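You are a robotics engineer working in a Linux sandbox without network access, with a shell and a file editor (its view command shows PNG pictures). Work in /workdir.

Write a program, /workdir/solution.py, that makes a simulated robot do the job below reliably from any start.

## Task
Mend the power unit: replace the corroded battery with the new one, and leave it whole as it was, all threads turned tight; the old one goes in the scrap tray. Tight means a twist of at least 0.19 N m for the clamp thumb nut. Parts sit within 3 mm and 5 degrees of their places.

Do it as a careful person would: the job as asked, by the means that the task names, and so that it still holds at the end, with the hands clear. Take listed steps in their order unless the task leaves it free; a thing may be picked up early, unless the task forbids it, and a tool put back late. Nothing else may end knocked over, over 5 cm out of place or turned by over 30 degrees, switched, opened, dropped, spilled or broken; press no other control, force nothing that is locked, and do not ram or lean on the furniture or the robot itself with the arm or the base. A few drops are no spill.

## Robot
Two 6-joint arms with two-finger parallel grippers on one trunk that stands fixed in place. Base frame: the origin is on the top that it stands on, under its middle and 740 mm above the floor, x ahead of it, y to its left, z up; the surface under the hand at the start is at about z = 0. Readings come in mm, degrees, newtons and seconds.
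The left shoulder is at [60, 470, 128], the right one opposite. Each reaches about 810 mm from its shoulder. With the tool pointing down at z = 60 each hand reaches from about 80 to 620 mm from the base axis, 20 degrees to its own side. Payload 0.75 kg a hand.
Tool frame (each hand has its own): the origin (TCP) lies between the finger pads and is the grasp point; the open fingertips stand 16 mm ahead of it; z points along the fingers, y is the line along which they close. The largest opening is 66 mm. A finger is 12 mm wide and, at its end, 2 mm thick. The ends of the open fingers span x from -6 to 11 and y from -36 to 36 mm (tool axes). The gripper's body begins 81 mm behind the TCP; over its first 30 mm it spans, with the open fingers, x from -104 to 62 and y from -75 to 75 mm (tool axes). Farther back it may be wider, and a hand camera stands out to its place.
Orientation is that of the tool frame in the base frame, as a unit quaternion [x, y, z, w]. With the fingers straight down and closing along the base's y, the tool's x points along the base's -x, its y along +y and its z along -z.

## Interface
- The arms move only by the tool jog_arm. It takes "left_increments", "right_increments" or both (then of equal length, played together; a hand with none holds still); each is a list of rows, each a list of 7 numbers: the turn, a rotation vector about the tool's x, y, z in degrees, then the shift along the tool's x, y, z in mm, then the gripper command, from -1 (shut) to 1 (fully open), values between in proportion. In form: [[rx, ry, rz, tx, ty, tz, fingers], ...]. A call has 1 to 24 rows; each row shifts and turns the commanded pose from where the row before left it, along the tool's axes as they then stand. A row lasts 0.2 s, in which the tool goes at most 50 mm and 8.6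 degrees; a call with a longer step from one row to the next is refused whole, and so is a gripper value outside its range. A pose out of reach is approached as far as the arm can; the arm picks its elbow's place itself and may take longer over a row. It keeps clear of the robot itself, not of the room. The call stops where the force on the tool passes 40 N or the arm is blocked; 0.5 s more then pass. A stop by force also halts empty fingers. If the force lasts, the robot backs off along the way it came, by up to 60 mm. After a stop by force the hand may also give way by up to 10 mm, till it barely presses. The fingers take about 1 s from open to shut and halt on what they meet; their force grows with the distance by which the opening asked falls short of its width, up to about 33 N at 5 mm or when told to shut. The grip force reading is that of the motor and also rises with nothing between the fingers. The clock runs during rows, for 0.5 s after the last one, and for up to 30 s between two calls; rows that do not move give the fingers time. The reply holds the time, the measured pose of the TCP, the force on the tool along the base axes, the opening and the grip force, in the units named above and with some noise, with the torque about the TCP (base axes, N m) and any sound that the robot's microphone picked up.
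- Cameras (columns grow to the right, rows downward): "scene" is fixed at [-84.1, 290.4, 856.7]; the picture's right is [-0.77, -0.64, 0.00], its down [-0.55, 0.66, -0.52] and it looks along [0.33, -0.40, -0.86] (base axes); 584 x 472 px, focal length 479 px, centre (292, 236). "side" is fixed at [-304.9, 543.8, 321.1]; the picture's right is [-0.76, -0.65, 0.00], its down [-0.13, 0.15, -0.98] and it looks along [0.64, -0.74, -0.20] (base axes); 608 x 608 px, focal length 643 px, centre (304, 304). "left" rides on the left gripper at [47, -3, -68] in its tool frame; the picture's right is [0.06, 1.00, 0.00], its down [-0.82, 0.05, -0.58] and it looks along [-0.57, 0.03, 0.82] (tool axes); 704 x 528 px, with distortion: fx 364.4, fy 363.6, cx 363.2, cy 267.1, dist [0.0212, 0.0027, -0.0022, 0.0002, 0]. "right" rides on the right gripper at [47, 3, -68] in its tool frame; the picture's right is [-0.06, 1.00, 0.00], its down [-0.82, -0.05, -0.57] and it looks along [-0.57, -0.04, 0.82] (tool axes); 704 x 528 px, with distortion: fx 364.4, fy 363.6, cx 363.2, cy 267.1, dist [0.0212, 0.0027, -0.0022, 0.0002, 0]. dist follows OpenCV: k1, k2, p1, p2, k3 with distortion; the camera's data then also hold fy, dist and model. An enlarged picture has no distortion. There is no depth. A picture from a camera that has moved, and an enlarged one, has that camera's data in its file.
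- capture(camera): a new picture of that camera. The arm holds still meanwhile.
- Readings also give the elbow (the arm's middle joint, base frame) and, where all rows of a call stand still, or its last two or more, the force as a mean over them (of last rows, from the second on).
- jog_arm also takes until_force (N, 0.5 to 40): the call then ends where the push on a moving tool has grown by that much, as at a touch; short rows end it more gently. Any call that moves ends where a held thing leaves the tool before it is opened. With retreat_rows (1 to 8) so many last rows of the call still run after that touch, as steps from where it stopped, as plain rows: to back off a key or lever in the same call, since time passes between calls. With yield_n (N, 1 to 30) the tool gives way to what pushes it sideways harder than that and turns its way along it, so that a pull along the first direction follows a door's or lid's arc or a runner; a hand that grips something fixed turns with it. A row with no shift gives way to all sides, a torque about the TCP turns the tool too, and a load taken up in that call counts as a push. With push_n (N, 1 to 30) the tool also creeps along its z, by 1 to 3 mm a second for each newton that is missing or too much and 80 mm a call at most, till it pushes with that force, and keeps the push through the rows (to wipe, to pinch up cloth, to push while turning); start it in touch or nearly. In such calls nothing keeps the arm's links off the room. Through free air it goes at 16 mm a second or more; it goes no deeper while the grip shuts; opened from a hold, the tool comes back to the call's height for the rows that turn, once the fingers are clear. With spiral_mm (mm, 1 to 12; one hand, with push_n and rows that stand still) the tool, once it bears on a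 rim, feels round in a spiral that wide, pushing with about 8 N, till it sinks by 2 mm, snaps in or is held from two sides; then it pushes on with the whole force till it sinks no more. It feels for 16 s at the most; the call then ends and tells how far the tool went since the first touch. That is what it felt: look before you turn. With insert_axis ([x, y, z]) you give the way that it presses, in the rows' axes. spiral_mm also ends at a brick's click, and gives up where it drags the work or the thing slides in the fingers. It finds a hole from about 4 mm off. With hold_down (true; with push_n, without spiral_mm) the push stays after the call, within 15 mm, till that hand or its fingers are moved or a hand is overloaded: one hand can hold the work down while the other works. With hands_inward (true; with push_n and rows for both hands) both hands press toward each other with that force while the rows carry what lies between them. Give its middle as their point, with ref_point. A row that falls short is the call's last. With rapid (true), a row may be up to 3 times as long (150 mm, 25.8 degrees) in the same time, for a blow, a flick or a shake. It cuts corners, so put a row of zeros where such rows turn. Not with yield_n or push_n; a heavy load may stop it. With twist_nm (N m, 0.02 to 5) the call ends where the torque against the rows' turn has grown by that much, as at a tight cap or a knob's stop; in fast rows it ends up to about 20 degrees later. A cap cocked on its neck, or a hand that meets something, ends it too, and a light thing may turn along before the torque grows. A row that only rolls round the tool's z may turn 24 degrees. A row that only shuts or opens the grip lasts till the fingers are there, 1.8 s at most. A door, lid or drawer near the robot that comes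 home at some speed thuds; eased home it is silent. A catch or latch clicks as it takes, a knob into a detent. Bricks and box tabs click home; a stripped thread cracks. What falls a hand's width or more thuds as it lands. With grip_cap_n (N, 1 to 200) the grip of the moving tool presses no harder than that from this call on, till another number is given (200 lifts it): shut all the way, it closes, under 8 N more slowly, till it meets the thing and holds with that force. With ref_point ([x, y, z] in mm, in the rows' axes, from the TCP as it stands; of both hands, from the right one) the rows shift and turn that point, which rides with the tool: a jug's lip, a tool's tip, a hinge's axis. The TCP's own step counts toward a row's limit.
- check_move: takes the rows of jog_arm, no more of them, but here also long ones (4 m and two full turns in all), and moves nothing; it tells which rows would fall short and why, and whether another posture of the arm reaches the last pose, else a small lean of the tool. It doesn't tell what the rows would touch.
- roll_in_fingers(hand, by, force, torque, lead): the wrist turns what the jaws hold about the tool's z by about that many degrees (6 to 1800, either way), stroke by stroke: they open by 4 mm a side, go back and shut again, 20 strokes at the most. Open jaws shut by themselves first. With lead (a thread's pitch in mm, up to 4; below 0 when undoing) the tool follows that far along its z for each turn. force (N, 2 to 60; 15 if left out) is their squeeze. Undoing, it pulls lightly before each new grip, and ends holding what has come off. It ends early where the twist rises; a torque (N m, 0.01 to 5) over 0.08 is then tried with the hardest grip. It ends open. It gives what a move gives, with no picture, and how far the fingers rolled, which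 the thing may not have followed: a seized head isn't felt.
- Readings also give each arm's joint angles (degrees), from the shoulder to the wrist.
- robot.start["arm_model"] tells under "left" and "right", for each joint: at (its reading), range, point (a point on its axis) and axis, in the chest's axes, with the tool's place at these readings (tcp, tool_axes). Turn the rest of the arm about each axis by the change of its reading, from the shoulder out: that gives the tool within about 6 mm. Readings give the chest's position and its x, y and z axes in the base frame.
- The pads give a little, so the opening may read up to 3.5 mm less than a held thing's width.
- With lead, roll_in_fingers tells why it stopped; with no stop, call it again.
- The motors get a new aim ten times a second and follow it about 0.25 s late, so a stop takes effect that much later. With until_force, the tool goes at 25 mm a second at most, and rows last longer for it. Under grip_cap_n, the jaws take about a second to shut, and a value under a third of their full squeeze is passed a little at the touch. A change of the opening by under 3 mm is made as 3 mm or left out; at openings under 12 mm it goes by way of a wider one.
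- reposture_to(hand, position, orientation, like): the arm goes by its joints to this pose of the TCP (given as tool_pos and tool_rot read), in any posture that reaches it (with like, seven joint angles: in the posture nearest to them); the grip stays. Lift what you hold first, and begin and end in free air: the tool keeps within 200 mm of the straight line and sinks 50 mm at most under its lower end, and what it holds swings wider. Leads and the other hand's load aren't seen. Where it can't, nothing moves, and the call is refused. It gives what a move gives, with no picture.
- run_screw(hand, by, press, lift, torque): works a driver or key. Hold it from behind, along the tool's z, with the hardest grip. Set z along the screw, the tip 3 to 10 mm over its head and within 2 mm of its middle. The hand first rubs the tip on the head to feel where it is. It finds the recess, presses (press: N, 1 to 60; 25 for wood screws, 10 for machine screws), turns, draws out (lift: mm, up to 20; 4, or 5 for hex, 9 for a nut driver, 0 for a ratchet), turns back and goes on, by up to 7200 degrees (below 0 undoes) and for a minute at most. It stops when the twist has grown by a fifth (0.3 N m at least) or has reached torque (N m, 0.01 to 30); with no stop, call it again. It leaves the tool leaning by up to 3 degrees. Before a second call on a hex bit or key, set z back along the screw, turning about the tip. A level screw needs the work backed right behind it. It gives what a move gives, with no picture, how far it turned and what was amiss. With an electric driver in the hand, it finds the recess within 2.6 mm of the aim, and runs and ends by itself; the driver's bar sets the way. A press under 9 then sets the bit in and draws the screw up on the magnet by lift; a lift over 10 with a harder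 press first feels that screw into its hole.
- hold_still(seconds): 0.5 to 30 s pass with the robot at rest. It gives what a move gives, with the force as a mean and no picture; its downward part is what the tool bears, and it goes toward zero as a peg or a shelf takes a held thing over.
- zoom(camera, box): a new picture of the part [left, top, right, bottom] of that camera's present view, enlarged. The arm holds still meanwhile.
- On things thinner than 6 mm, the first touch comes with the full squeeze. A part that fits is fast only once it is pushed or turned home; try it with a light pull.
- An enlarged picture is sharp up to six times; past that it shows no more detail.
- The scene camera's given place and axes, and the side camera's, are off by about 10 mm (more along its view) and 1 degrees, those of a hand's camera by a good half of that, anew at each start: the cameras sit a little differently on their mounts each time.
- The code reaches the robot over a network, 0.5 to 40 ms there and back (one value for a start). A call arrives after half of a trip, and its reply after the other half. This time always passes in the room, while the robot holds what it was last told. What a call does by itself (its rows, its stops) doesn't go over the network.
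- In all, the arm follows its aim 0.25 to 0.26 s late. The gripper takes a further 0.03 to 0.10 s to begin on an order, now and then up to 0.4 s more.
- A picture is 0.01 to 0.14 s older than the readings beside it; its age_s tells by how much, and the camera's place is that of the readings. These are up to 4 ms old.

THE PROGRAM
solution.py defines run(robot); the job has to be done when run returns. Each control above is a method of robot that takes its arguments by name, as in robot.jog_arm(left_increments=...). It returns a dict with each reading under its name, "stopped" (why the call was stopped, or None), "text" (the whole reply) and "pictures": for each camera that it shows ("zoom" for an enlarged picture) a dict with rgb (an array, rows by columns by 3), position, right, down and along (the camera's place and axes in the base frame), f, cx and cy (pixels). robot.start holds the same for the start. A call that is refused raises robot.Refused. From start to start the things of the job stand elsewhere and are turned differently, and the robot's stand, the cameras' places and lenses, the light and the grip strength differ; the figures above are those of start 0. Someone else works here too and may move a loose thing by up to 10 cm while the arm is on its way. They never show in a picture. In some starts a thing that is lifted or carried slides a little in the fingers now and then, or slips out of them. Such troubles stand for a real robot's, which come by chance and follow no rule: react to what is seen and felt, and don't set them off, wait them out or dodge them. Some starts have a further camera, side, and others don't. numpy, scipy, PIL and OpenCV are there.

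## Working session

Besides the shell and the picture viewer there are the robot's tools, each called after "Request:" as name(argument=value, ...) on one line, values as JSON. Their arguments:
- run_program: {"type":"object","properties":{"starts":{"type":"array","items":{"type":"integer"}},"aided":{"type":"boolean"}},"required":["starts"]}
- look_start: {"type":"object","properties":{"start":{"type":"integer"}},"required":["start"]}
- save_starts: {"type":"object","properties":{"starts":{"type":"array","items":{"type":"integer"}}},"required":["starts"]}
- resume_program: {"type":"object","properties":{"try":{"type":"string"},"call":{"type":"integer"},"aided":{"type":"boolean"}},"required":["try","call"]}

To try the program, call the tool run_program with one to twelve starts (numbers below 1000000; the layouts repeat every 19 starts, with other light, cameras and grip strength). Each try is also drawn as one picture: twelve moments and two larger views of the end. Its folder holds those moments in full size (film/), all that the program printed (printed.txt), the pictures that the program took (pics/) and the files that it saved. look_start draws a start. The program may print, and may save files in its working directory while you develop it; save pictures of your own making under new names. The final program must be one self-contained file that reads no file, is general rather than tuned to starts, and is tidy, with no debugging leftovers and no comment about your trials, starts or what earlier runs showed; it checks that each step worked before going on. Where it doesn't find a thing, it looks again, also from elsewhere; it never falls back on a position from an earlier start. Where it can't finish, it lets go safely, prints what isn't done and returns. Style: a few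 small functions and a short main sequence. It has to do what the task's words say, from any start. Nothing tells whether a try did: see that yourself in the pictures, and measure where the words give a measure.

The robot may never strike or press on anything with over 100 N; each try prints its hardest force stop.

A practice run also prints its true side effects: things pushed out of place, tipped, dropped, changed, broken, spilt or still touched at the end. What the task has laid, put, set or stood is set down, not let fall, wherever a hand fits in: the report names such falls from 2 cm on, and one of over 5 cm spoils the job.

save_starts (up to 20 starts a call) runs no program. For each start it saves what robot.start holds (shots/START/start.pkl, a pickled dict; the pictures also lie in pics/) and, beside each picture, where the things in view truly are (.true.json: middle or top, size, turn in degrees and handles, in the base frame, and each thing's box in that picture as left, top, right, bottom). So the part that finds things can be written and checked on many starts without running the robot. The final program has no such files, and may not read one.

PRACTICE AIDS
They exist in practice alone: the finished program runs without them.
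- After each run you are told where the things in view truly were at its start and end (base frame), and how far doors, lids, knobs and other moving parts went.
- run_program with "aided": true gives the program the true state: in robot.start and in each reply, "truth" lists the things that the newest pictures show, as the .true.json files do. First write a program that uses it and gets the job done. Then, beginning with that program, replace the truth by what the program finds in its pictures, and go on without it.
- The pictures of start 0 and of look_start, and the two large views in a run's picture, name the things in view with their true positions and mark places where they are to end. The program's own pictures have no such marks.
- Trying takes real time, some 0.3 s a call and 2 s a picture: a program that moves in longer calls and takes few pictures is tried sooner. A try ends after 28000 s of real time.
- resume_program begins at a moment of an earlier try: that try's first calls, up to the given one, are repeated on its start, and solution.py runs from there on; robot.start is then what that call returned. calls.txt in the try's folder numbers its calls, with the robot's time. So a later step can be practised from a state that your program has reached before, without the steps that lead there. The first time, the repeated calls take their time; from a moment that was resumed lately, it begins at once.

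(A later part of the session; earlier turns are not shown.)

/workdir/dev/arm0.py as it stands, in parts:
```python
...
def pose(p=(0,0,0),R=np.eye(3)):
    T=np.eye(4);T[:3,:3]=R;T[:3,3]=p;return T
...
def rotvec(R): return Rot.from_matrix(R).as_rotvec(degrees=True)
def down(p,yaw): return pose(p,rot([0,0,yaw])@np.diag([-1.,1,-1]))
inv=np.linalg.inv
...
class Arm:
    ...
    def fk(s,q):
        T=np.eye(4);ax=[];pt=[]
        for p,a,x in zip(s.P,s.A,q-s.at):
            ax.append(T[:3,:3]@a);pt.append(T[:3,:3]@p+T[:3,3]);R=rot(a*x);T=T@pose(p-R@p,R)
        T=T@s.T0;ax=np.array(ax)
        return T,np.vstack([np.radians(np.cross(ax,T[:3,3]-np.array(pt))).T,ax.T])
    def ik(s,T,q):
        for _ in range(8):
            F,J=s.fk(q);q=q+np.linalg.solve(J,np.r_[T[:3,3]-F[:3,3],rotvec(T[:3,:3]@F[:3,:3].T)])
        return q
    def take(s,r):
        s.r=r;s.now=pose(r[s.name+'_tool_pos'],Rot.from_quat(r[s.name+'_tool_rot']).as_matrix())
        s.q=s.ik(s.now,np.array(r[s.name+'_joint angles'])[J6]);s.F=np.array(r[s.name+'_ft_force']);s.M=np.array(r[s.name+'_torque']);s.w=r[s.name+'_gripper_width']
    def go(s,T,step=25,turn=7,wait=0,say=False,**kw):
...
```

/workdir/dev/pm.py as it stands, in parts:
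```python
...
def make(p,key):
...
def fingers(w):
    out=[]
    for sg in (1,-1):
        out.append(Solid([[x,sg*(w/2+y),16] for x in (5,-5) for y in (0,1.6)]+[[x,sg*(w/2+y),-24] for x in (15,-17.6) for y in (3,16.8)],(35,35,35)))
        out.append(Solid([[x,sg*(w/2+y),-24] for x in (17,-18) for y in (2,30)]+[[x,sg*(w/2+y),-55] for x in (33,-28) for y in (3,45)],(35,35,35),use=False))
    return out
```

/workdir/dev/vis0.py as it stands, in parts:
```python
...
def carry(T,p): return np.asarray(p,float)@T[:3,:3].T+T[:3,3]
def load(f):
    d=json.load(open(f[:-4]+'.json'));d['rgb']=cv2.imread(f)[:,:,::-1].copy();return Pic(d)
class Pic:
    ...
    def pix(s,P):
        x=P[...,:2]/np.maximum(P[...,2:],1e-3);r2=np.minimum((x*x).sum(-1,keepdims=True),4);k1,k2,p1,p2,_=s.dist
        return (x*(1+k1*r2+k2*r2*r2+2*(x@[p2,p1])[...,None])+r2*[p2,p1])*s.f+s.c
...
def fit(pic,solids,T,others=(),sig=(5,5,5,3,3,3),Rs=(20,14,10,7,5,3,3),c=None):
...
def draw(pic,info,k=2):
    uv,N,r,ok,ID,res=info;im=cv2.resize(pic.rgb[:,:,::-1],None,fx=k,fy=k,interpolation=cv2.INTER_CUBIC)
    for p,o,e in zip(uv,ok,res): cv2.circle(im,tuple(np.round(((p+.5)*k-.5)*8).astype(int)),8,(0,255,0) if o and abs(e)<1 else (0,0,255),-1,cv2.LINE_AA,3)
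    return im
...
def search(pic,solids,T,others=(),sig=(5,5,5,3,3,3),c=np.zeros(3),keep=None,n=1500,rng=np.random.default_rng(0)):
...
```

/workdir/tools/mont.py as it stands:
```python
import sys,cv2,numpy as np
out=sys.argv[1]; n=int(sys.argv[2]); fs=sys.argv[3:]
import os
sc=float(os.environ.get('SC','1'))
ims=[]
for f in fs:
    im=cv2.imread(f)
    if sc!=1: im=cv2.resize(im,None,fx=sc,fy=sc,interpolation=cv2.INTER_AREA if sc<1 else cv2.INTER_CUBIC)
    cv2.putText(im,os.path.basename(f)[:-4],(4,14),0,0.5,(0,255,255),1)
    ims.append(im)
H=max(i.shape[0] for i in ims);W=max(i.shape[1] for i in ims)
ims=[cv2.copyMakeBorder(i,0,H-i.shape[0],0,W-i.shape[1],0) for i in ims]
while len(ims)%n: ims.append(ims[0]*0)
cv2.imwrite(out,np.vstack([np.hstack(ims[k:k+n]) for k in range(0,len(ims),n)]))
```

View /tmp/a.png

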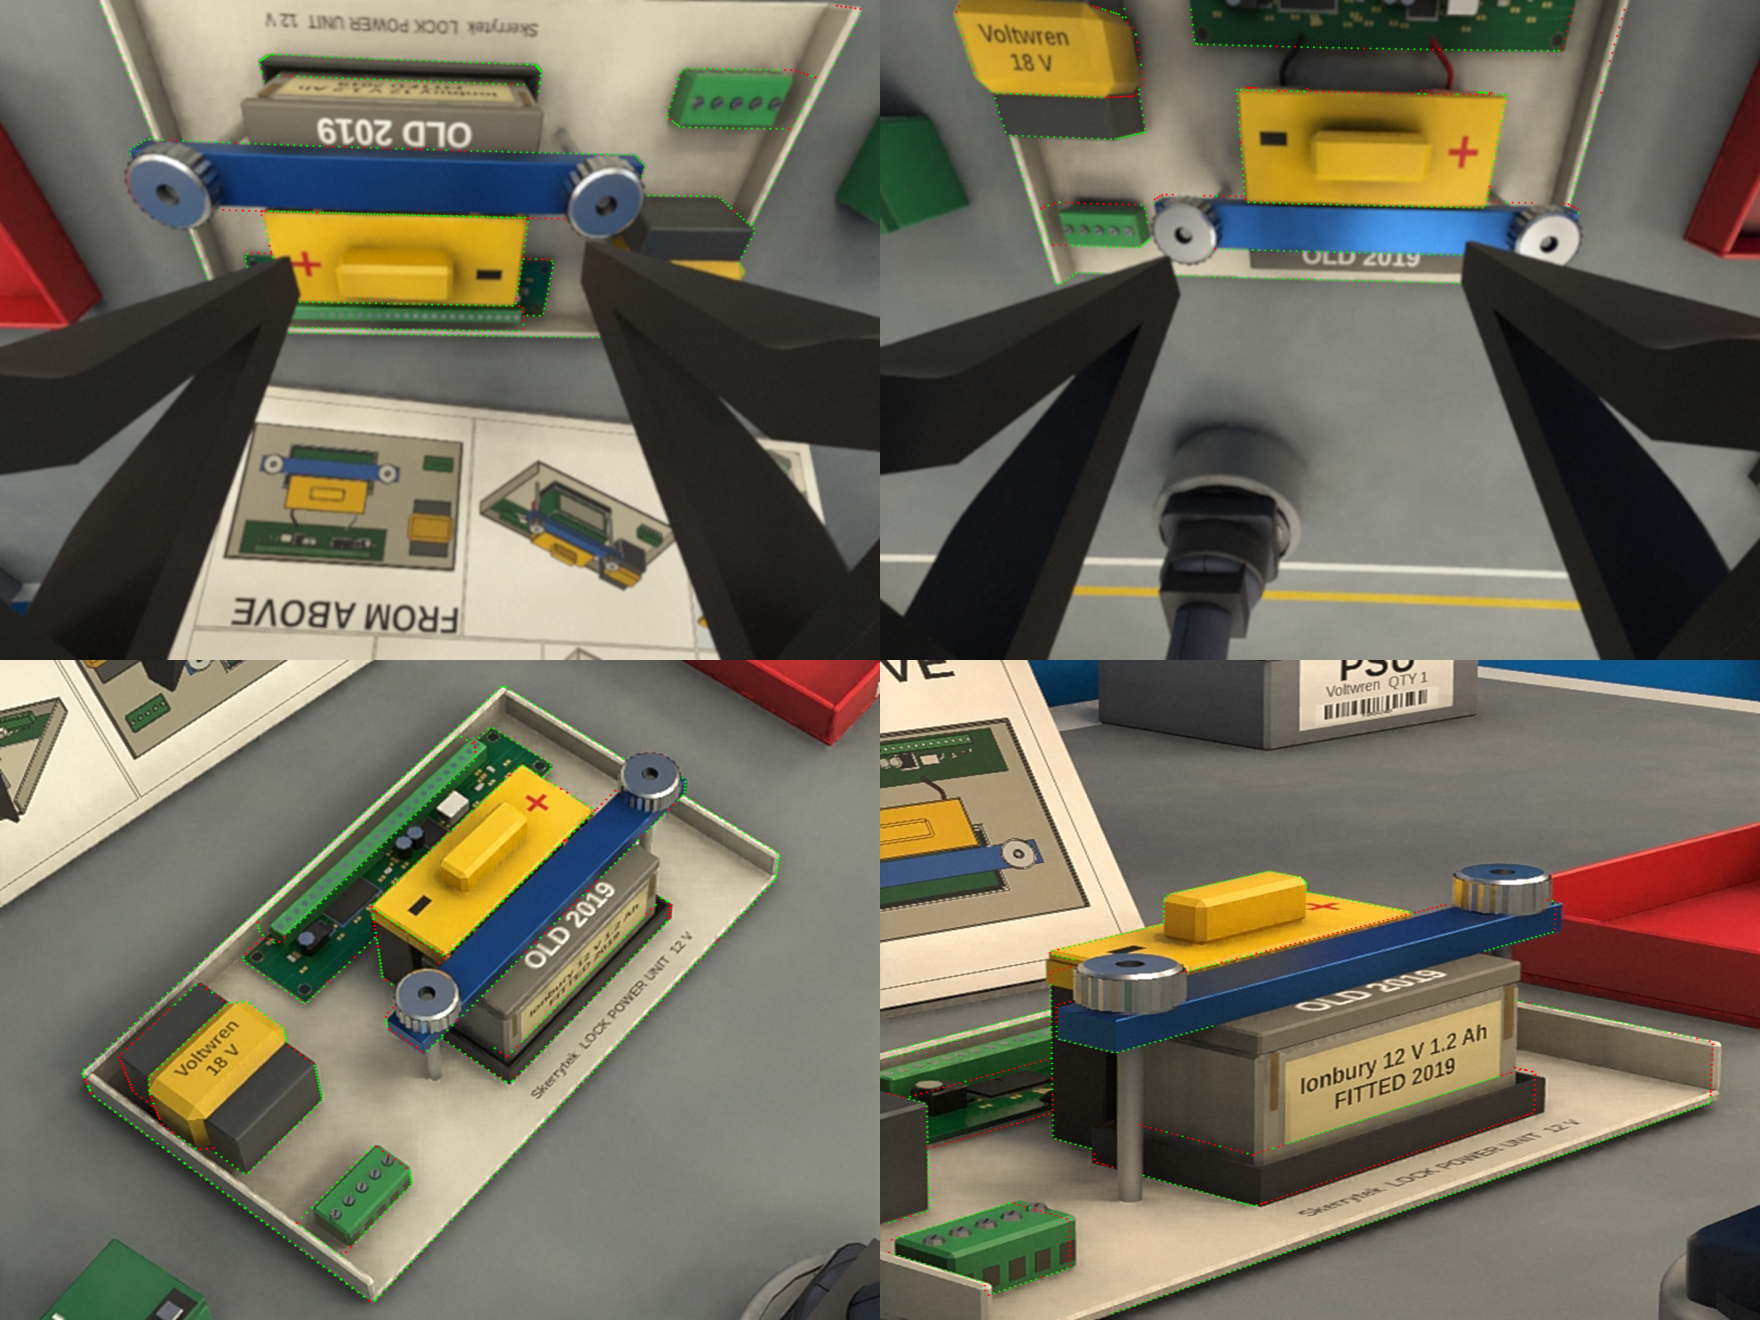

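```bash
cd /workdir; cat > dev/x0.py <<'E'
import pickle,os
from arm0 import *
from vis0 import *
import pm
PLAY=np.array([.17,1.7,.45,.2,.35,.15])
PAR=pickle.load(open('/tmp/par.pkl','rb'))[0];PAR.update(by1=151,Cz0=63,Cz1=70,Bx=9,By=82,Bz0=59,kt=3.5)
class Hand(Arm):
    def init(s):
        s.slack=PLAY/2;s.dp=np.zeros(3);s.dR=np.eye(3);s.mount=None;s.n=0
    def true(s): return pose(s.now[:3,3]+s.dp,s.dR@s.now[:3,:3])
    def read(s,T): return pose(T[:3,3]-s.dp,s.dR.T@T[:3,:3])
    def move(s,T,gain=1,**kw):
        q0=s.q;Tr=s.read(T);dq=s.ik(Tr,s.q)-s.q;qc=s.ik(s.cmd,s.q)
        want=np.where(np.abs(dq)<.03,s.slack,np.where(dq>0,PLAY,0));d=dq*gain+want-s.slack
        r=s.go(s.fk(qc+d)[0],**kw)
        s.slack=np.clip(s.slack+d-(s.q-q0),0,PLAY);s.dq=dq;s.moved=s.q-q0
        if r['stopped']: s.cmd=s.now.copy();s.slack=PLAY*[.5,.8,.5,.5,.5,.5]
        return r
    def err(s,T):
        X=s.true();return X[:3,3]-T[:3,3],rotvec(X[:3,:3]@T[:3,:3].T)
    def settle(s,T,tol=.5,n=10,say=False):
        gain=np.ones(6)
        for i in range(n):
            s.move(T,gain);e,a=s.err(T)
            if say: print('   ',e,a,s.dq,s.moved)
            if np.linalg.norm(e*[1,1,.5])<tol and np.linalg.norm(a)<1.5*tol: break
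            gain=np.where(s.moved*np.sign(s.dq)<.3*np.abs(s.dq),np.minimum(gain*1.5,3),1)
        print('settle',i+1,e,a)
    def snap(s):
        return Pic(s.robot.capture(camera=s.name)['pictures'][s.name])
    def calibrate(s,p):
        T=inv(p.T)@s.now;c=inv(T)[:3,3];sig=(6,4,7,.4,.4,.4);F=pm.fingers(s.w)
        T=search(p,F,T,sig=sig,c=c);s.mount,q,info=fit(p,F,T,sig=sig,c=c,Rs=(5,3,3));print('mount',q,inv(s.mount)[:3,3])
    def look(s,key,sig=(3,3,3,1,1,1),held=None):
        p=s.snap();S=pm.make(PAR,key);T=s.mount@inv(s.true())@s.U;c=np.array([0,0,60.]);o=[(pm.fingers(s.w),s.mount)]
        if held: o.append(held)
        T=search(p,S,T,o,sig=sig,c=c);T,q,info=fit(p,S,T,o,sig=sig,c=c,Rs=(5,4,3,2))
        X=s.U@inv(T)@s.mount;old=s.true()
        s.dp=X[:3,3]-s.now[:3,3];s.dR=X[:3,:3]@s.now[:3,:3].T
        print('look',key,round(q,2),'at',X[:3,3]-s.U[:3,3],'jump',X[:3,3]-old[:3,3],rotvec(X[:3,:3]@old[:3,:3].T),'dp',s.dp,rotvec(s.dR))
        s.n+=1;cv2.imwrite(f'fit{s.n:02d}.png',draw(p,info,1));p.Tu=T
        pickle.dump(dict(rgb=p.rgb,T=T,key=key,w=s.w,q=s.q,mount=s.mount,now=s.now,X=X,K=(p.f,p.c,p.dist)),open(f'look{s.n:02d}.pkl','wb'))
        return p
    def at(s,p,yaw): return s.U@down(p,yaw)
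    def grip(s,w,wait=1,**kw):
        s.g=np.clip(w/33-1,-1,1);return s.go(s.cmd,wait=wait,say=True,**kw)
    def truth(s,name=None):
        r=s.robot.capture(camera='scene')
        for t in r.get('truth',[]):
            if 'centre' in t and (name is None or name in t['name']): print('   truth',t['name'],t['centre']-s.U[:3,3],t['yaw'],t['tilt'])
    def save(s,f):
        pickle.dump({k:v for k,v in s.__dict__.items() if k!='robot'},open('/workdir/st_'+f+'.pkl','wb'));print('SAVED',f,s.r['time'])
    def text(s,r):
        s.take(r);print([l for l in r['text'].split('\n') if not l.startswith(('left','chest','right_elbow','right_joint'))],'true',s.true()[:3,3]-s.U[:3,3])
    def zoomext(s,cam,p,half=45):
        pc=Pic(s.ext[cam]);uv=pc.pix(carry(inv(pc.T)@s.U,p));s.robot.zoom(camera=cam,box=[int(uv[0]-half),int(uv[1]-half),int(uv[0]+half),int(uv[1]+half)])
def restore(robot,f):
    h=Hand.__new__(Hand);h.__dict__.update(pickle.load(open('/workdir/st_'+f+'.pkl','rb')));h.robot=robot;return h
E
cat > solution.py <<'E'
import sys,pickle; sys.path.insert(0,'/workdir/dev')
from x0 import *
def run(robot):
    a=Hand(robot,'right');l=Hand(robot,'left');a.init();a.U=pose([213,-80,0]);a.ext=robot.start['pictures']
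    l.go(down([280,380,300],0))
    a.go(down([230,-180,250],90));a.calibrate(a.snap())
    a.look('UBCON',sig=(15,15,15,4,4,4))
    a.settle(a.at([28,-30,160],90),say=True);a.look('UBCON')
    a.settle(a.at([28.5,0,115],90),say=True);a.grip(34);a.look('UBCON')
    a.settle(a.at([28.5,0,89],90),say=True);a.look('UBCON');a.settle(a.at([28.5,0,88],90),say=True)
    a.grip(0);a.look('UBON');a.zoomext('side',[28,0,75],60);a.save('c0')
    for k in range(8):
        a.go(a.cmd@pose([0,0,-4]),say=True)
    a.truth();a.look('UBON');a.zoomext('side',[28,0,85],60);a.save('c1')
E
```

```text
(no output)
```

Request:
run_program(starts=[0], aided=true)

```text
start 0: the program crashed; ended at 7 s after 4 calls; force stops 0; side effects: none; picture: runs/006_start0/film.png
truly, at the start (base frame, mm): new battery middle [218.0, 176.0, 28.0], turned 94.0 degrees; battery clamp bar middle [213.0, -80.0, 64.0], turned -90.0 degrees; clamp thumb nut middle [213.0, -12.0, 75.0], turned -90.0 degrees; clamp thumb nut middle [213.0, -148.0, 75.0], turned -90.0 degrees; battery connector middle [242.0, -80.0, 72.0], turned -90.0 degrees; corroded battery middle [213.0, -80.0, 35.0], turned -90.0 degrees; scrap tray top [251.0, -340.0, 4.0], turned -90.0 degrees; lock power unit middle [241.0, -50.0, 39.0], turned -90.0 degrees; leaflet middle [501.0, -3.0, 133.0], turned -98.0 degrees; scrap tray middle [251.0, -340.0, 15.0], turned -90.0 degrees
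truly, at the end (base frame, mm): new battery middle [218.0, 176.0, 28.0], turned 94.0 degrees; battery clamp bar middle [213.0, -80.0, 64.0], turned -90.0 degrees; clamp thumb nut middle [213.0, -12.0, 75.0], turned -90.0 degrees; clamp thumb nut middle [213.0, -148.0, 75.0], turned -90.0 degrees; battery connector middle [242.0, -80.0, 72.0], turned -90.0 degrees; corroded battery middle [213.0, -80.0, 35.0], turned -90.0 degrees; scrap tray top [251.0, -340.0, 4.0], turned -90.0 degrees; lock power unit middle [241.0, -50.0, 39.0], turned -90.0 degrees; scrap tray middle [251.0, -340.0, 15.0], turned -90.0 degrees; leaflet middle [501.0, -3.0, 133.0], turned -98.0 degrees; terminal block middle [586.0, 530.0, 8.0], turned -83.0 degrees
mount 0.8053691275167785 [ 48.43   5.48 -75.94]
look UBCON 0.77 at [ 16.82 -92.31 256.02] jump [-1.18  9.29  0.32] [-0.23 -6.29  3.43] dp [-1.18  9.29  0.32] [-0.23 -6.29  3.43]
Traceback (most recent call last):
  File "solution.py", line 8, in run
    a.settle(a.at([28,-30,160],90),say=True);a.look('UBCON')
             ~~~~^^^^^^^^^^^^^^^^^
TypeError: 'numpy.ndarray' object is not callable
```

```bash
cd /workdir; R=$(ls -d runs/* | tail -1); echo $R; head -30 $R/printed.txt; SC=0.8 python3 tools/mont.py /tmp/a.png 3 $R/fit0[3-6].png $R/pics/*zoom.png
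```

```text
runs/006_start0
mount 0.8053691275167785 [ 48.43   5.48 -75.94]
look UBCON 0.77 at [ 16.82 -92.31 256.02] jump [-1.18  9.29  0.32] [-0.23 -6.29  3.43] dp [-1.18  9.29  0.32] [-0.23 -6.29  3.43]
Traceback (most recent call last):
  File "solution.py", line 8, in run
    a.settle(a.at([28,-30,160],90),say=True);a.look('UBCON')
             ~~~~^^^^^^^^^^^^^^^^^
TypeError: 'numpy.ndarray' object is not callable[ WARN:0@0.009] global loadsave.cpp:275 findDecoder imread_('runs/006_start0/fit0[3-6].png'): can't open/read file: check file path/integrity
Traceback (most recent call last):
  File "/workdir/tools/mont.py", line 8, in <module>
    if sc!=1: im=cv2.resize(im,None,fx=sc,fy=sc,interpolation=cv2.INTER_AREA if sc<1 else cv2.INTER_CUBIC)
                 ~~~~~~~~~~^^^^^^^^^^^^^^^^^^^^^^^^^^^^^^^^^^^^^^^^^^^^^^^^^^^^^^^^^^^^^^^^^^^^^^^^^^^^^^^
cv2.error: OpenCV(4.12.0) /io/opencv/modules/imgproc/src/resize.cpp:4208: error: (-215:Assertion failed) !ssize.empty() in function 'resize'
```

View /tmp/a.png

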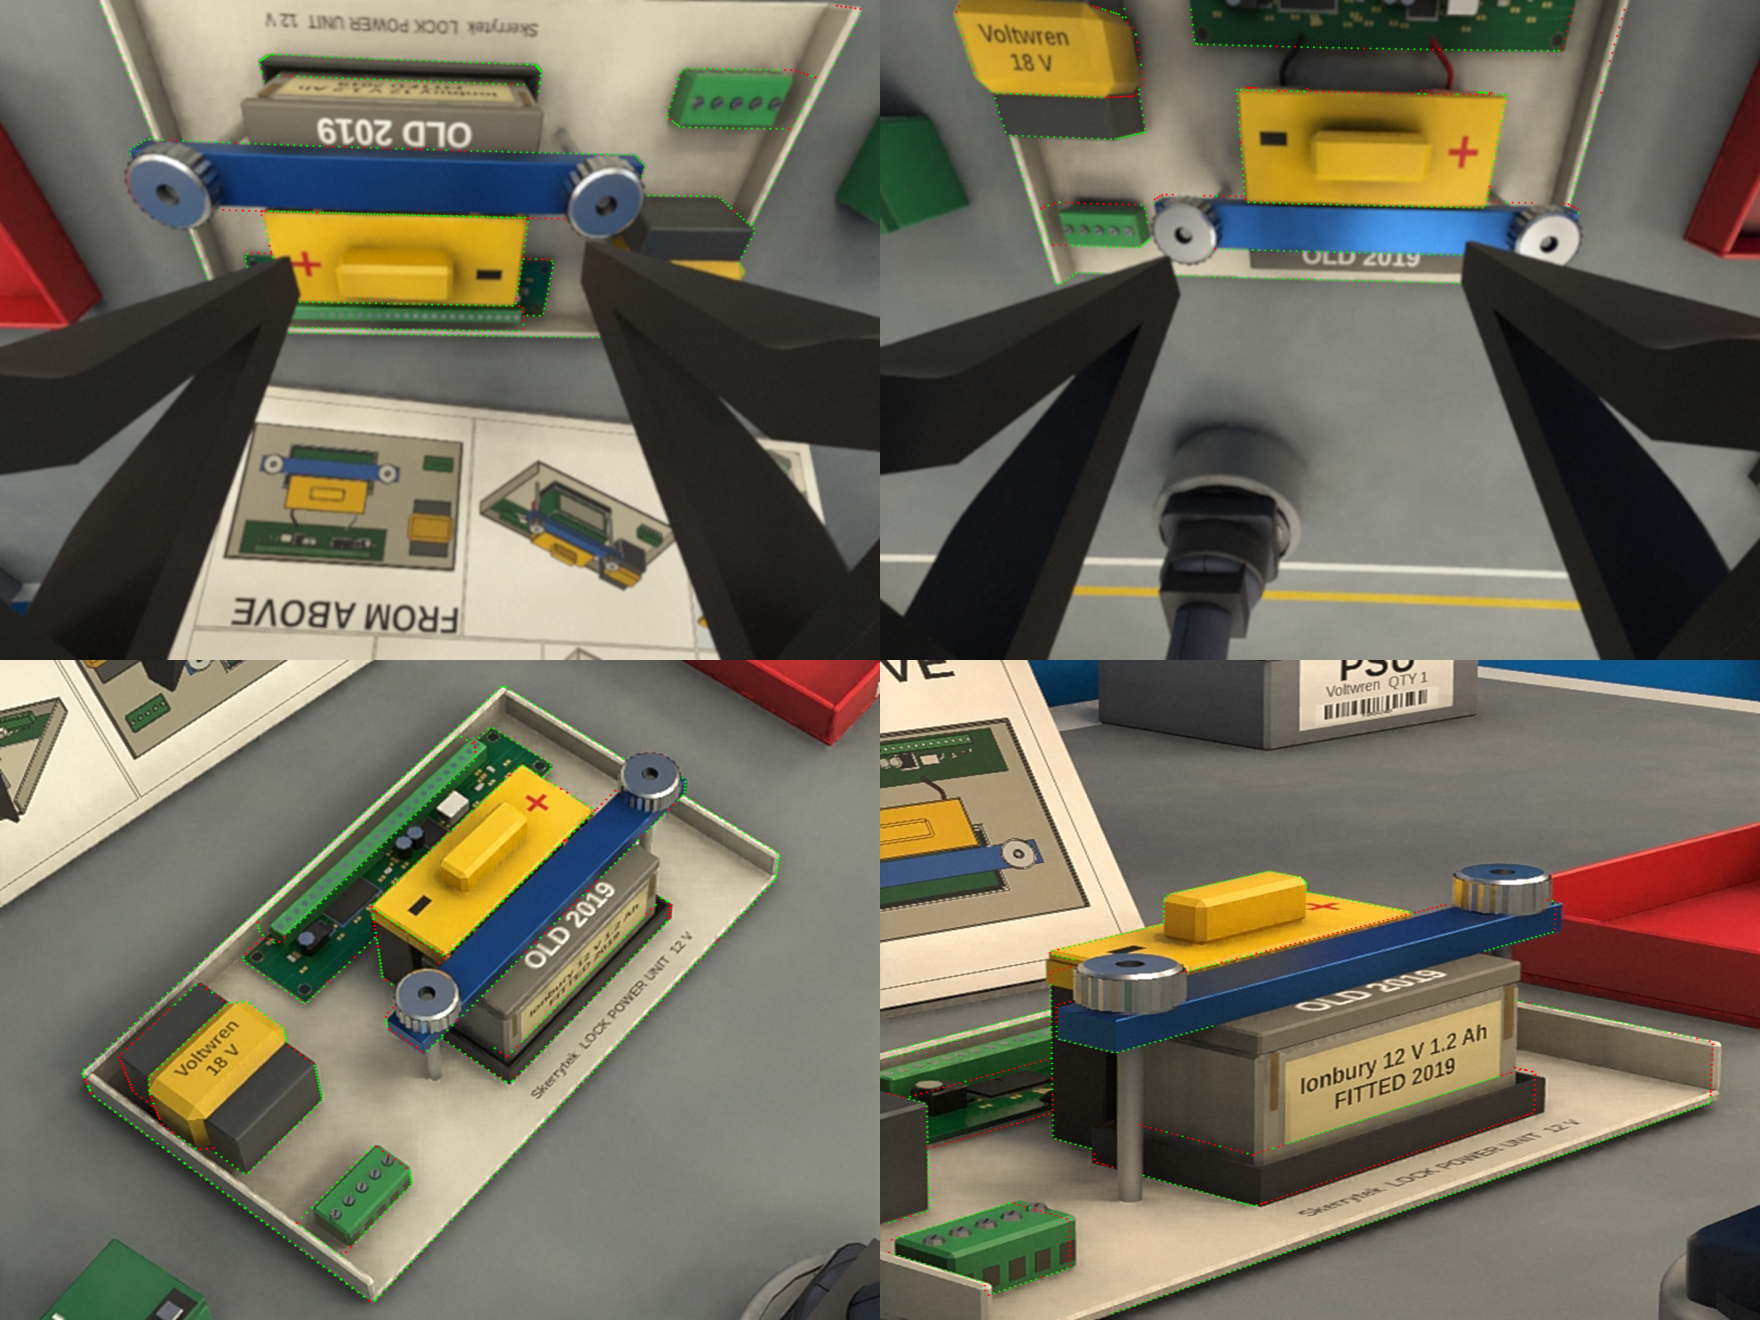

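```bash
cd /workdir; sed -i 's/def at(s,p,yaw)/def to(s,p,yaw)/' dev/x0.py; sed -i 's/a\.at(/a.to(/g' solution.py; rm /tmp/a.png; sed -i 's/^import os$/import os\nif os.path.exists(out): os.remove(out)/' tools/mont.py
```

```text
(no output)
```

Request:
run_program(starts=[0], aided=true)

```text
start 0: the program ran to its end; ended at 41 s after 53 calls; force stops 0; side effects: pu link is still touched; picture: runs/007_start0/film.png
truly, at the start (base frame, mm): new battery middle [218.0, 176.0, 28.0], turned 94.0 degrees; battery clamp bar middle [213.0, -80.0, 64.0], turned -90.0 degrees; clamp thumb nut middle [213.0, -12.0, 75.0], turned -90.0 degrees; clamp thumb nut middle [213.0, -148.0, 75.0], turned -90.0 degrees; battery connector middle [242.0, -80.0, 72.0], turned -90.0 degrees; corroded battery middle [213.0, -80.0, 35.0], turned -90.0 degrees; scrap tray top [251.0, -340.0, 4.0], turned -90.0 degrees; lock power unit middle [241.0, -50.0, 39.0], turned -90.0 degrees; leaflet middle [501.0, -3.0, 133.0], turned -98.0 degrees; scrap tray middle [251.0, -340.0, 15.0], turned -90.0 degrees
truly, at the end (base frame, mm): new battery middle [218.0, 176.0, 28.0], turned 94.0 degrees; battery clamp bar middle [213.0, -80.0, 64.0], turned -90.0 degrees; clamp thumb nut middle [213.0, -12.0, 75.0], turned -90.0 degrees; clamp thumb nut middle [213.0, -148.0, 75.0], turned -90.0 degrees; battery connector middle [244.0, -81.0, 87.0], turned -90.0 degrees; corroded battery middle [213.0, -80.0, 35.0], turned -90.0 degrees; scrap tray top [251.0, -340.0, 4.0], turned -90.0 degrees; lock power unit middle [241.0, -50.0, 39.0], turned -90.0 degrees; leaflet middle [501.0, -3.0, 133.0], turned -98.0 degrees; scrap tray middle [251.0, -340.0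, 15.0], turned -90.0 degrees; terminal block middle [586.0, 530.0, 8.0], turned -83.0 degrees
 0.01 -0.2  -0.13] [ 0.09  0.06  0.09 -0.3  -0.05  0.13] [ 0.05 -0.05  0.3  -0.48 -0.23  0.26]
    [-0.09 -0.67 -0.03] [-0.07 -0.28 -0.13] [ 0.04  0.11 -0.21  0.18  0.18 -0.13] [ 0.14 -0.04  0.01 -0.11  0.05  0.18]
    [-1.39  0.83  0.97] [0.12 0.13 0.53] [-0.1   0.15 -0.21  0.29  0.14 -0.31] [ 0.04  0.06 -0.27  0.47  0.21 -0.74]
settle 10 [-1.39  0.83  0.97] [0.12 0.13 0.53]
look UBCON 0.68 at [27.81  0.52 89.59] jump [ 0.7  -0.32 -0.38] [0.06 0.46 0.12] dp [-3.19  8.62 -2.51] [ 0.33 -5.99  4.77]
    [ 0.31 -0.28 -0.21] [-0.09  0.26 -0.1 ] [ 0.17  0.03  0.24 -0.62 -0.37  0.98] [ 0.02  0.14  0.13 -0.42 -0.17  0.87]
settle 1 [ 0.31 -0.28 -0.21] [-0.09  0.26 -0.1 ]
t 34.5 now [244.7 -88.3  89.7] err [2.31 0.16 2.36] F [-0.9 -1.1  5.9] M [-0.06  0.1   0.01] w 12.9 32.8 None []
look UBON 0.51 at [28.15 -0.66 87.5 ] jump [-0.36 -0.98  0.31] [ 0.18 -0.05  0.28] dp [-3.55  7.64 -2.2 ] [ 0.51 -6.05  5.04]
SAVED c0 34.5
t 35.5 now [244.8 -88.3  89.7] err [ 1.96  0.15 -1.61] F [-1.8 -0.6  0.2] M [ 0.21 -0.07  0.  ] w 12.9 33.1 None []
t 36.2 now [244.8 -88.3  89.8] err [ 1.51  0.14 -5.49] F [ -1.2   1.1 -10.3] M [ 0.44 -0.14 -0.01] w 12.9 33.0 None []
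t 37.0 now [244.8 -88.3  89.8] err [ 1.06  0.12 -9.46] F [  0.7   1.9 -16.5] M [ 0.54 -0.26  0.  ] w 12.9 32.8 None []
t 37.7 now [244.4 -88.6  93.3] err [ 0.21 -0.19 -9.94] F [-0.2 -0.4 -2.8] M [ 0.17 -0.07 -0.02] w 12.9 33.0 None ['heard: pop']
t 38.4 now [244.3 -89.3  95.9] err [ -0.34  -0.91 -11.31] F [ 0.  -0.7 -2.6] M [ 0.12 -0.06  0.02] w 12.9 32.4 None []
t 39.1 now [244.7 -90.4  97.6] err [ -0.39  -2.02 -13.59] F [-0.6 -0.9 -2.7] M [ 0.16 -0.03 -0.04] w 12.9 33.4 None []
t 39.9 now [245.3 -89.7 101.1] err [ -0.24  -1.33 -14.06] F [-0.1  0.3 -3.8] M [ 0.17 -0.03 -0.03] w 12.9 32.9 None []
t 40.6 now [246.  -89.3 104.6] err [  0.01  -0.95 -14.54] F [-0.7  1.  -2.8] M [ 0.17 -0.02 -0.02] w 12.9 33.3 None []
   truth new battery [  5. 256.  28.] 94.0 0
   truth battery clamp bar [ 0.  0. 64.] -90.0 0
   truth clamp thumb nut [ 0. 68. 75.] -90.0 0
   truth clamp thumb nut [  0. -68.  75.] -90.0 0
   truth battery connector [31. -1. 87.] -90.0 1
   truth corroded battery [ 0.  0. 35.] -90.0 0
   truth lock power unit [28. 30. 39.] -90.0 0
   truth leaflet [288.  77. 133.] -98.0 0
   truth scrap tray [  38. -260.   15.] -90.0 0
   truth terminal block [373. 610.   8.] -83.0 0
look UBON 0.48 at [ 29.99  -1.27 102.13] jump [ 0.53  0.39 -0.27] [-0.02  0.01 -0.21] dp [-3.01  8.03 -2.47] [ 0.48 -6.03  4.83]
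SAVED c1 40.6
```

```bash
cd /workdir; R=$(ls -d runs/* | tail -1); echo $R; head -30 $R/printed.txt; SC=0.7 python3 tools/mont.py /tmp/a.png 3 $R/fit0[3-6].png $R/pics/*zoom.png
```

```text
runs/007_start0
mount 0.7919463087248322 [ 48.58   5.86 -75.75]
look UBCON 0.76 at [ 16.28 -91.95 255.06] jump [-1.42  9.15 -0.04] [-0.33 -6.11  3.53] dp [-1.42  9.15 -0.04] [-0.33 -6.11  3.53]
    [ -2.02  -2.45 -11.04] [-1.49  0.33  0.21] [  0.18  14.35   0.62   5.81 -11.88   2.51] [  0.44  15.15   1.7    5.45 -12.31   2.44]
    [ 0.48  2.45 -6.04] [-0.33  0.37 -0.14] [-0.26 -0.8  -1.08  0.36  0.43  0.07] [-0.23  0.17 -1.22  0.55  0.06  0.13]
    [-0.72  0.05  1.86] [ 0.16  0.05 -0.03] [-0.03 -0.97  0.13 -0.18  0.37 -0.06] [ 0.   -1.17  0.05 -0.07  0.53  0.01]
    [0.08 0.25 1.26] [ 0.24 -0.19 -0.02] [-0.03  0.2   0.09 -0.12 -0.17 -0.07] [ 0.    0.    0.09 -0.17 -0.29  0.01]
    [ 0.98 -0.15  0.46] [ 0.32  0.06 -0.02] [-0.04  0.19 -0.01  0.05  0.12 -0.08] [-0.26  0.08  0.06  0.24 -0.07 -0.31]
    [ 0.38 -1.25 -0.54] [-0.09  0.29 -0.12] [ 0.23  0.11 -0.07 -0.19  0.19  0.23] [-0.02  0.11  0.06  0.02  0.3   0.07]
    [-0.82  0.75  0.36] [-0.18 -0.28  0.44] [ 0.24  0.   -0.13 -0.21 -0.11  0.16] [ 0.56  0.06 -0.3  -0.53  0.    0.09]
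    [-0.82  0.85  0.36] [-0.18 -0.11  0.2 ] [-0.32 -0.05  0.17  0.32 -0.11  0.07] [-0.07  0.06 -0.07  0.15  0.09  0.16]
    [ 1.98 -0.15 -1.24] [ 0.17 -0.27 -0.19] [-0.25 -0.12  0.24  0.17 -0.2  -0.09] [-0.42 -0.09  0.43  0.01 -0.68 -0.07]
    [ 0.48  0.25 -0.64] [ 0.4   0.3  -0.18] [ 0.17 -0.02 -0.19  0.17  0.48 -0.02] [-0.09 -0.05  0.    0.61  0.13 -0.18]
settle 10 [ 0.48  0.25 -0.64] [ 0.4   0.3  -0.18]
look UBCON 0.72 at [ 26.95 -28.98 157.47] jump [-1.53  0.77 -1.89] [-0.02 -0.34  0.63] dp [-2.95  9.92 -1.93] [-0.32 -6.45  4.16]
    [-1.75 -1.48  1.67] [-0.23 -0.06 -0.15] [ 1.84  6.94 -1.59  0.05 -5.15  1.72] [ 2.02  6.58 -1.39 -0.1  -4.82  2.1 ]
    [-1.25  1.52  0.17] [0.07 0.28 0.03] [-0.18  0.36 -0.2   0.15 -0.32 -0.38] [-0.07  0.53 -0.46  0.44 -0.18 -0.35]
    [0.25 2.72 0.27] [ 0.49  0.05 -0.11] [-0.11 -0.17  0.26 -0.29 -0.14 -0.03] [-0.08  0.01 -0.05 -0.03 -0.43  0.06]
    [ 0.95  0.32 -1.43] [0.14 0.04 0.35] [-0.03 -0.18  0.31 -0.27  0.29 -0.09] [-0.16 -0.03  0.39 -0.17 -0.02 -0.63]
    [ 0.65 -0.78  0.17] [-0.34  0.02  0.33] [ 0.13 -0.14 -0.08 -0.1   0.31  0.53] [ 0.07 -0.01 -0.3  -0.24  0.73  0.18]
    [ 0.35 -0.18  2.77] [ 0.27 -0.36 -0.29] [ 0.07 -0.13  0.23  0.14 -0.42  0.35] [ 0.12 -0.53  0.25 -0.08 -0.45  0.78]
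    [ 0.15 -0.18  2.87] [ 0.27 -0.2  -0.29] [-0.05  0.4  -0.03  0.22  0.03 -0.42] [-0.04  0.03 -0.05  0.14  0.1  -0.07]
    [ 0.45 -0.48  0.47] [0.14 0.2  0.35] [-0.    0.38  0.02  0.08 -0.07 -0.35] [-0.2   0.3   0.07  0.31 -0.04 -0.95]
    [ 0.35 -0.48 -1.73] [-0.19  0.36  0.25] [ 0.19  0.08 -0.05 -0.24 -0.02  0.6 ] [ 0.01  0.34 -0.06  0.    0.08  0.08]
    [ 0.05  0.72 -1.53] [-0.13 -0.14 -0.47] [ 0.18 -0.26  0.02 -0.24 -0.1   0.51] [ 0.3  -0.02 -0.05 -0.41 -0.23  1.13]
settle 10 [ 0.05  0.72 -1.53] [-0.13 -0.14 -0.47]
t 24.5 now [244.6 -89.  115.7] err [  1.87  -2.   -10.92] F [ 1.2  1.8 -1.2] M [-0.1   0.07  0.04] w 34.0 0.0 None []
look UBCON 0.69 at [ 27.71  -0.07 113.57] jump [-0.94 -0.99 -0.2 ] [0.53 0.03 0.53] dp [-3.89  8.93 -2.13] [ 0.24 -6.44  4.66]
    [0.41 1.13 1.07] [ 0.32 -0.19  0.05] [-0.05  1.8   2.21  0.02 -3.58 -0.4 ] [-0.01  1.71  2.12 -0.01 -3.77 -0.39]
    [-0.49 -0.37 -1.43] [-0.08 -0.12  0.03] [-0.04  0.09  0.09  0.03  0.19 -0.02] [ 0.06  0.1   0.36 -0.11 -0.07  0.07]
    [-0.69 -1.17 -1.23] [-0.16  0.28 -0.3 ] [-0.1  -0.01 -0.27  0.14  0.26 -0.08] [-0.18  0.   -0.01  0.33  0.27  0.05]
```

View /tmp/a.png

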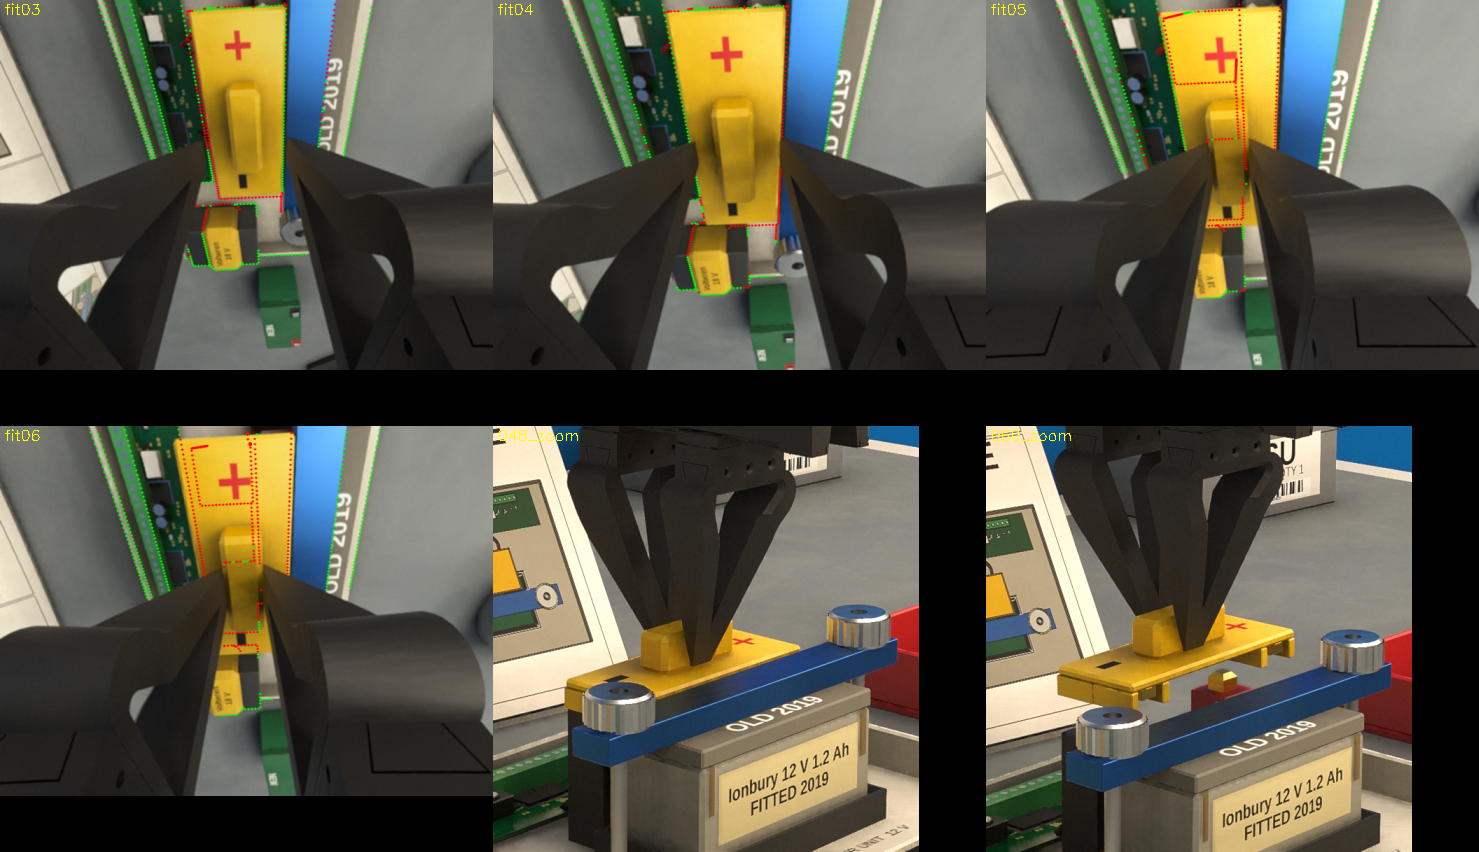

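```bash
cd /workdir; ls . dev runs /tmp/*.pkl; tail -4 runs/007_start0/calls.txt; cp /tmp/par.pkl dev/par.pkl; sed -i "s#/tmp/par.pkl#/workdir/dev/par.pkl#" dev/x0.py
cat > solution.py <<'E'
import sys,pickle; sys.path.insert(0,'/workdir/dev')
from x0 import *
def run(robot):
    a=restore(robot,'c1');a.n=0
    a.move(a.to([28.5,0,150],90));a.move(a.to([28.5,0,170],30));a.zoomext('side',[28,0,150],50)
    a.move(a.to([28.5,-140,150],0));a.move(a.to([60,-138,110],0));a.move(a.to([60,-138,45],0));a.truth('conn')
    a.text(robot.jog_arm(right_increments=[[0,0,0,0,0,2,-1]]*15,until_force=6));a.cmd=a.now.copy();a.truth('conn')
    a.grip(34);a.truth('conn');a.move(a.to([60,-138,120],0));a.grip(66)
    a.move(a.to([20,-68,160],0));a.look('UBON',sig=(6,6,6,2,2,2));robot.zoom(camera='right',box=[300,20,640,275]);a.zoomext('scene',[20,0,60],45)
    a.move(a.to([0,-68,125],90));a.look('UBON');a.grip(40)
    a.settle(a.to([0,-68,100],90),tol=1);a.look('UBON');a.settle(a.to([0,-68,87],90),tol=.7);a.look('UBON');a.save('n0')
    r=robot.roll_in_fingers(hand='right',by=-1800,lead=-1,force=25);a.text(r);a.truth('nut');a.snap();a.zoomext('side',[0,-68,85],40)
E
```

```text
/tmp/par.pkl
/tmp/poses.pkl

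.:
dev
pics
runs
shots
solution.py
st_c0.pkl
st_c1.pkl
start0
tools

dev:
__pycache__
arm0.py
ba.py
model0.py
pm.py
vis0.py
x0.py

runs:
002_start0
003_start0
004_start0
004_start1
004_start2
004_start3
005_start0
006_start0
007_start0
50 40.6 s jog_arm
51 40.6 s capture
52 40.6 s capture
53 40.9 s zoom
```

Request:
resume_program(try="007_start0", call=53, aided=true)

```text
start 0: the program ran to its end; ended at 85 s after 29 calls; force stops 0; side effects: none; picture: runs/008_start0/film.png
truly, at the start (base frame, mm): new battery middle [218.0, 176.0, 28.0], turned 94.0 degrees; battery clamp bar middle [213.0, -80.0, 64.0], turned -90.0 degrees; clamp thumb nut middle [213.0, -12.0, 75.0], turned -90.0 degrees; clamp thumb nut middle [213.0, -148.0, 75.0], turned -90.0 degrees; battery connector middle [242.0, -80.0, 72.0], turned -90.0 degrees; corroded battery middle [213.0, -80.0, 35.0], turned -90.0 degrees; scrap tray top [251.0, -340.0, 4.0], turned -90.0 degrees; lock power unit middle [241.0, -50.0, 39.0], turned -90.0 degrees; leaflet middle [501.0, -3.0, 133.0], turned -98.0 degrees; scrap tray middle [251.0, -340.0, 15.0], turned -90.0 degrees
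truly, at the end (base frame, mm): new battery middle [218.0, 176.0, 28.0], turned 94.0 degrees; battery clamp bar middle [213.0, -79.0, 64.0], turned -89.0 degrees; clamp thumb nut middle [213.0, -12.0, 75.0], turned -90.0 degrees; clamp thumb nut middle [213.0, -148.0, 75.0], turned -67.0 degrees; battery connector middle [272.0, -218.0, 13.0], turned -180.0 degrees; corroded battery middle [213.0, -80.0, 35.0], turned -90.0 degrees; scrap tray top [251.0, -340.0, 4.0], turned -90.0 degrees; lock power unit middle [241.0, -50.0, 39.0], turned -90.0 degrees; scrap tray middle [251.0, -340.0, 15.0], turned -90.0 degrees; leaflet middle [501.0, -3.0, 133.0], turned -98.0 degrees; terminal block middle [586.0, 530.0, 8.0], turned -83.0 degrees
   truth battery connector [  59. -137.   30.] -180.0 2
['time: 51.1', 'right_tool_pos: [276.8, -225.6, 30.9]', 'right_tool_rot: [0.046, 0.997, -0.004, -0.054]', 'right_ft_force: [0.4, 0.2, 0.6]', 'right_torque: [0.19, -0.25, 0.0]', 'right_gripper_width: 12.9', 'right_grasp_force: 33.2', "right joints allow a turn about the tool's z of: [120.0, -220.0]", "stopped in row 11 (right hand): the force on the tool changed by as much as was asked; the commanded pose now lies on the row's line, as far along as the tool got"] true [  60.79 -137.57   28.43]
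   truth battery connector [  59. -137.   14.] -180.0 1
t 52.3 now [ 276.1 -226.4   31.2] err [-0.7 -0.8  0.3] F [-1.2 -0.1 -1.4] M [ 0.12 -0.13 -0.02] w 33.7 0.2 None []
   truth battery connector [  59. -138.   13.] -180.0 0
t 55.1 now [ 276.9 -226.9  123.9] err [-0.6  -2.68 -8.14] F [ 1.3  0.8 -1.5] M [ 0.03 -0.01 -0.02] w 65.9 0.1 None []
look UBON 0.56 at [ 20.12 -66.43 160.02] jump [0.73 3.54 0.48] [-0.01  1.89 -0.4 ] dp [-2.28 11.57 -1.98] [ 0.54 -4.15  4.43]
look UBON 0.74 at [  0.66 -68.05 127.33] jump [ 1.64 -2.72  0.71] [-0.2  -1.36  0.4 ] dp [-0.64  8.85 -1.27] [ 0.3  -5.5   4.84]
t 61.5 now [ 213.8 -157.   128.6] err [-0.79 -1.11 -5.43] F [2.  3.3 0.5] M [-0.12  0.05  0.  ] w 40.0 0.0 None []
settle 2 [-0.04  0.55 -0.77] [ 0.13  0.35 -0.26]
look UBON 0.73 at [ -0.41 -67.9   98.7 ] jump [-0.38 -0.45 -0.53] [-0.04  0.09  0.49] dp [-1.01  8.4  -1.8 ] [ 0.29 -5.4   5.33]
settle 1 [ 0.29  0.2  -1.1 ] [-0.13  0.02  0.21]
look UBON 0.73 at [  0.19 -68.02  86.89] jump [-0.09 -0.22  0.99] [0.14 0.11 0.03] dp [-1.11  8.18 -0.81] [ 0.44 -5.3   5.35]
SAVED n0 64.1
['time: 85.2', 'right_tool_pos: [213.3, -158.2, 85.9]', 'right_tool_rot: [0.878, -0.475, -0.054, 0.028]', 'right_ft_force: [-0.1, -1.1, -0.3]', 'right_mean force: [-0.14, -1.83, 1.21]', 'right_torque: [-0.17, 0.05, 0.02]', 'right_gripper_width: 36.6', 'right_grasp_force: 0.0', 'fingers rolled: -44.0', 'strokes: 3', 'stopped: it turns too hard, or the strokes slip, at about 1.24 N m'] true [ -0.81 -70.02  85.09]
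   truth clamp thumb nut [ 0. 68. 75.] -90.0 0
   truth clamp thumb nut [  0. -68.  75.] -67.0 0
```

```bash
cd /workdir; R=runs/008_start0; ls $R/pics | grep png | tr '\n' ' '; tail -12 $R/calls.txt; SC=0.8 python3 tools/mont.py /tmp/a.png 3 $R/pics/*zoom.png $R/fit04.png $(ls $R/pics/*right.png | tail -1)
```

```text
061_zoom.png 064_zoom.png 069_scene.png 071_scene.png 073_scene.png 077_right.png 078_zoom.png 079_zoom.png 082_right.png 086_right.png 088_right.png 091_scene.png 092_right.png 093_zoom.png 71 59.9 s jog_arm
72 59.9 s capture
73 61.5 s jog_arm
74 62.4 s jog_arm
75 63.1 s jog_arm
76 63.1 s capture
77 64.1 s jog_arm
78 64.1 s capture
79 85.2 s roll_in_fingers
80 85.2 s capture
81 85.2 s capture
82 85.3 s zoom
```

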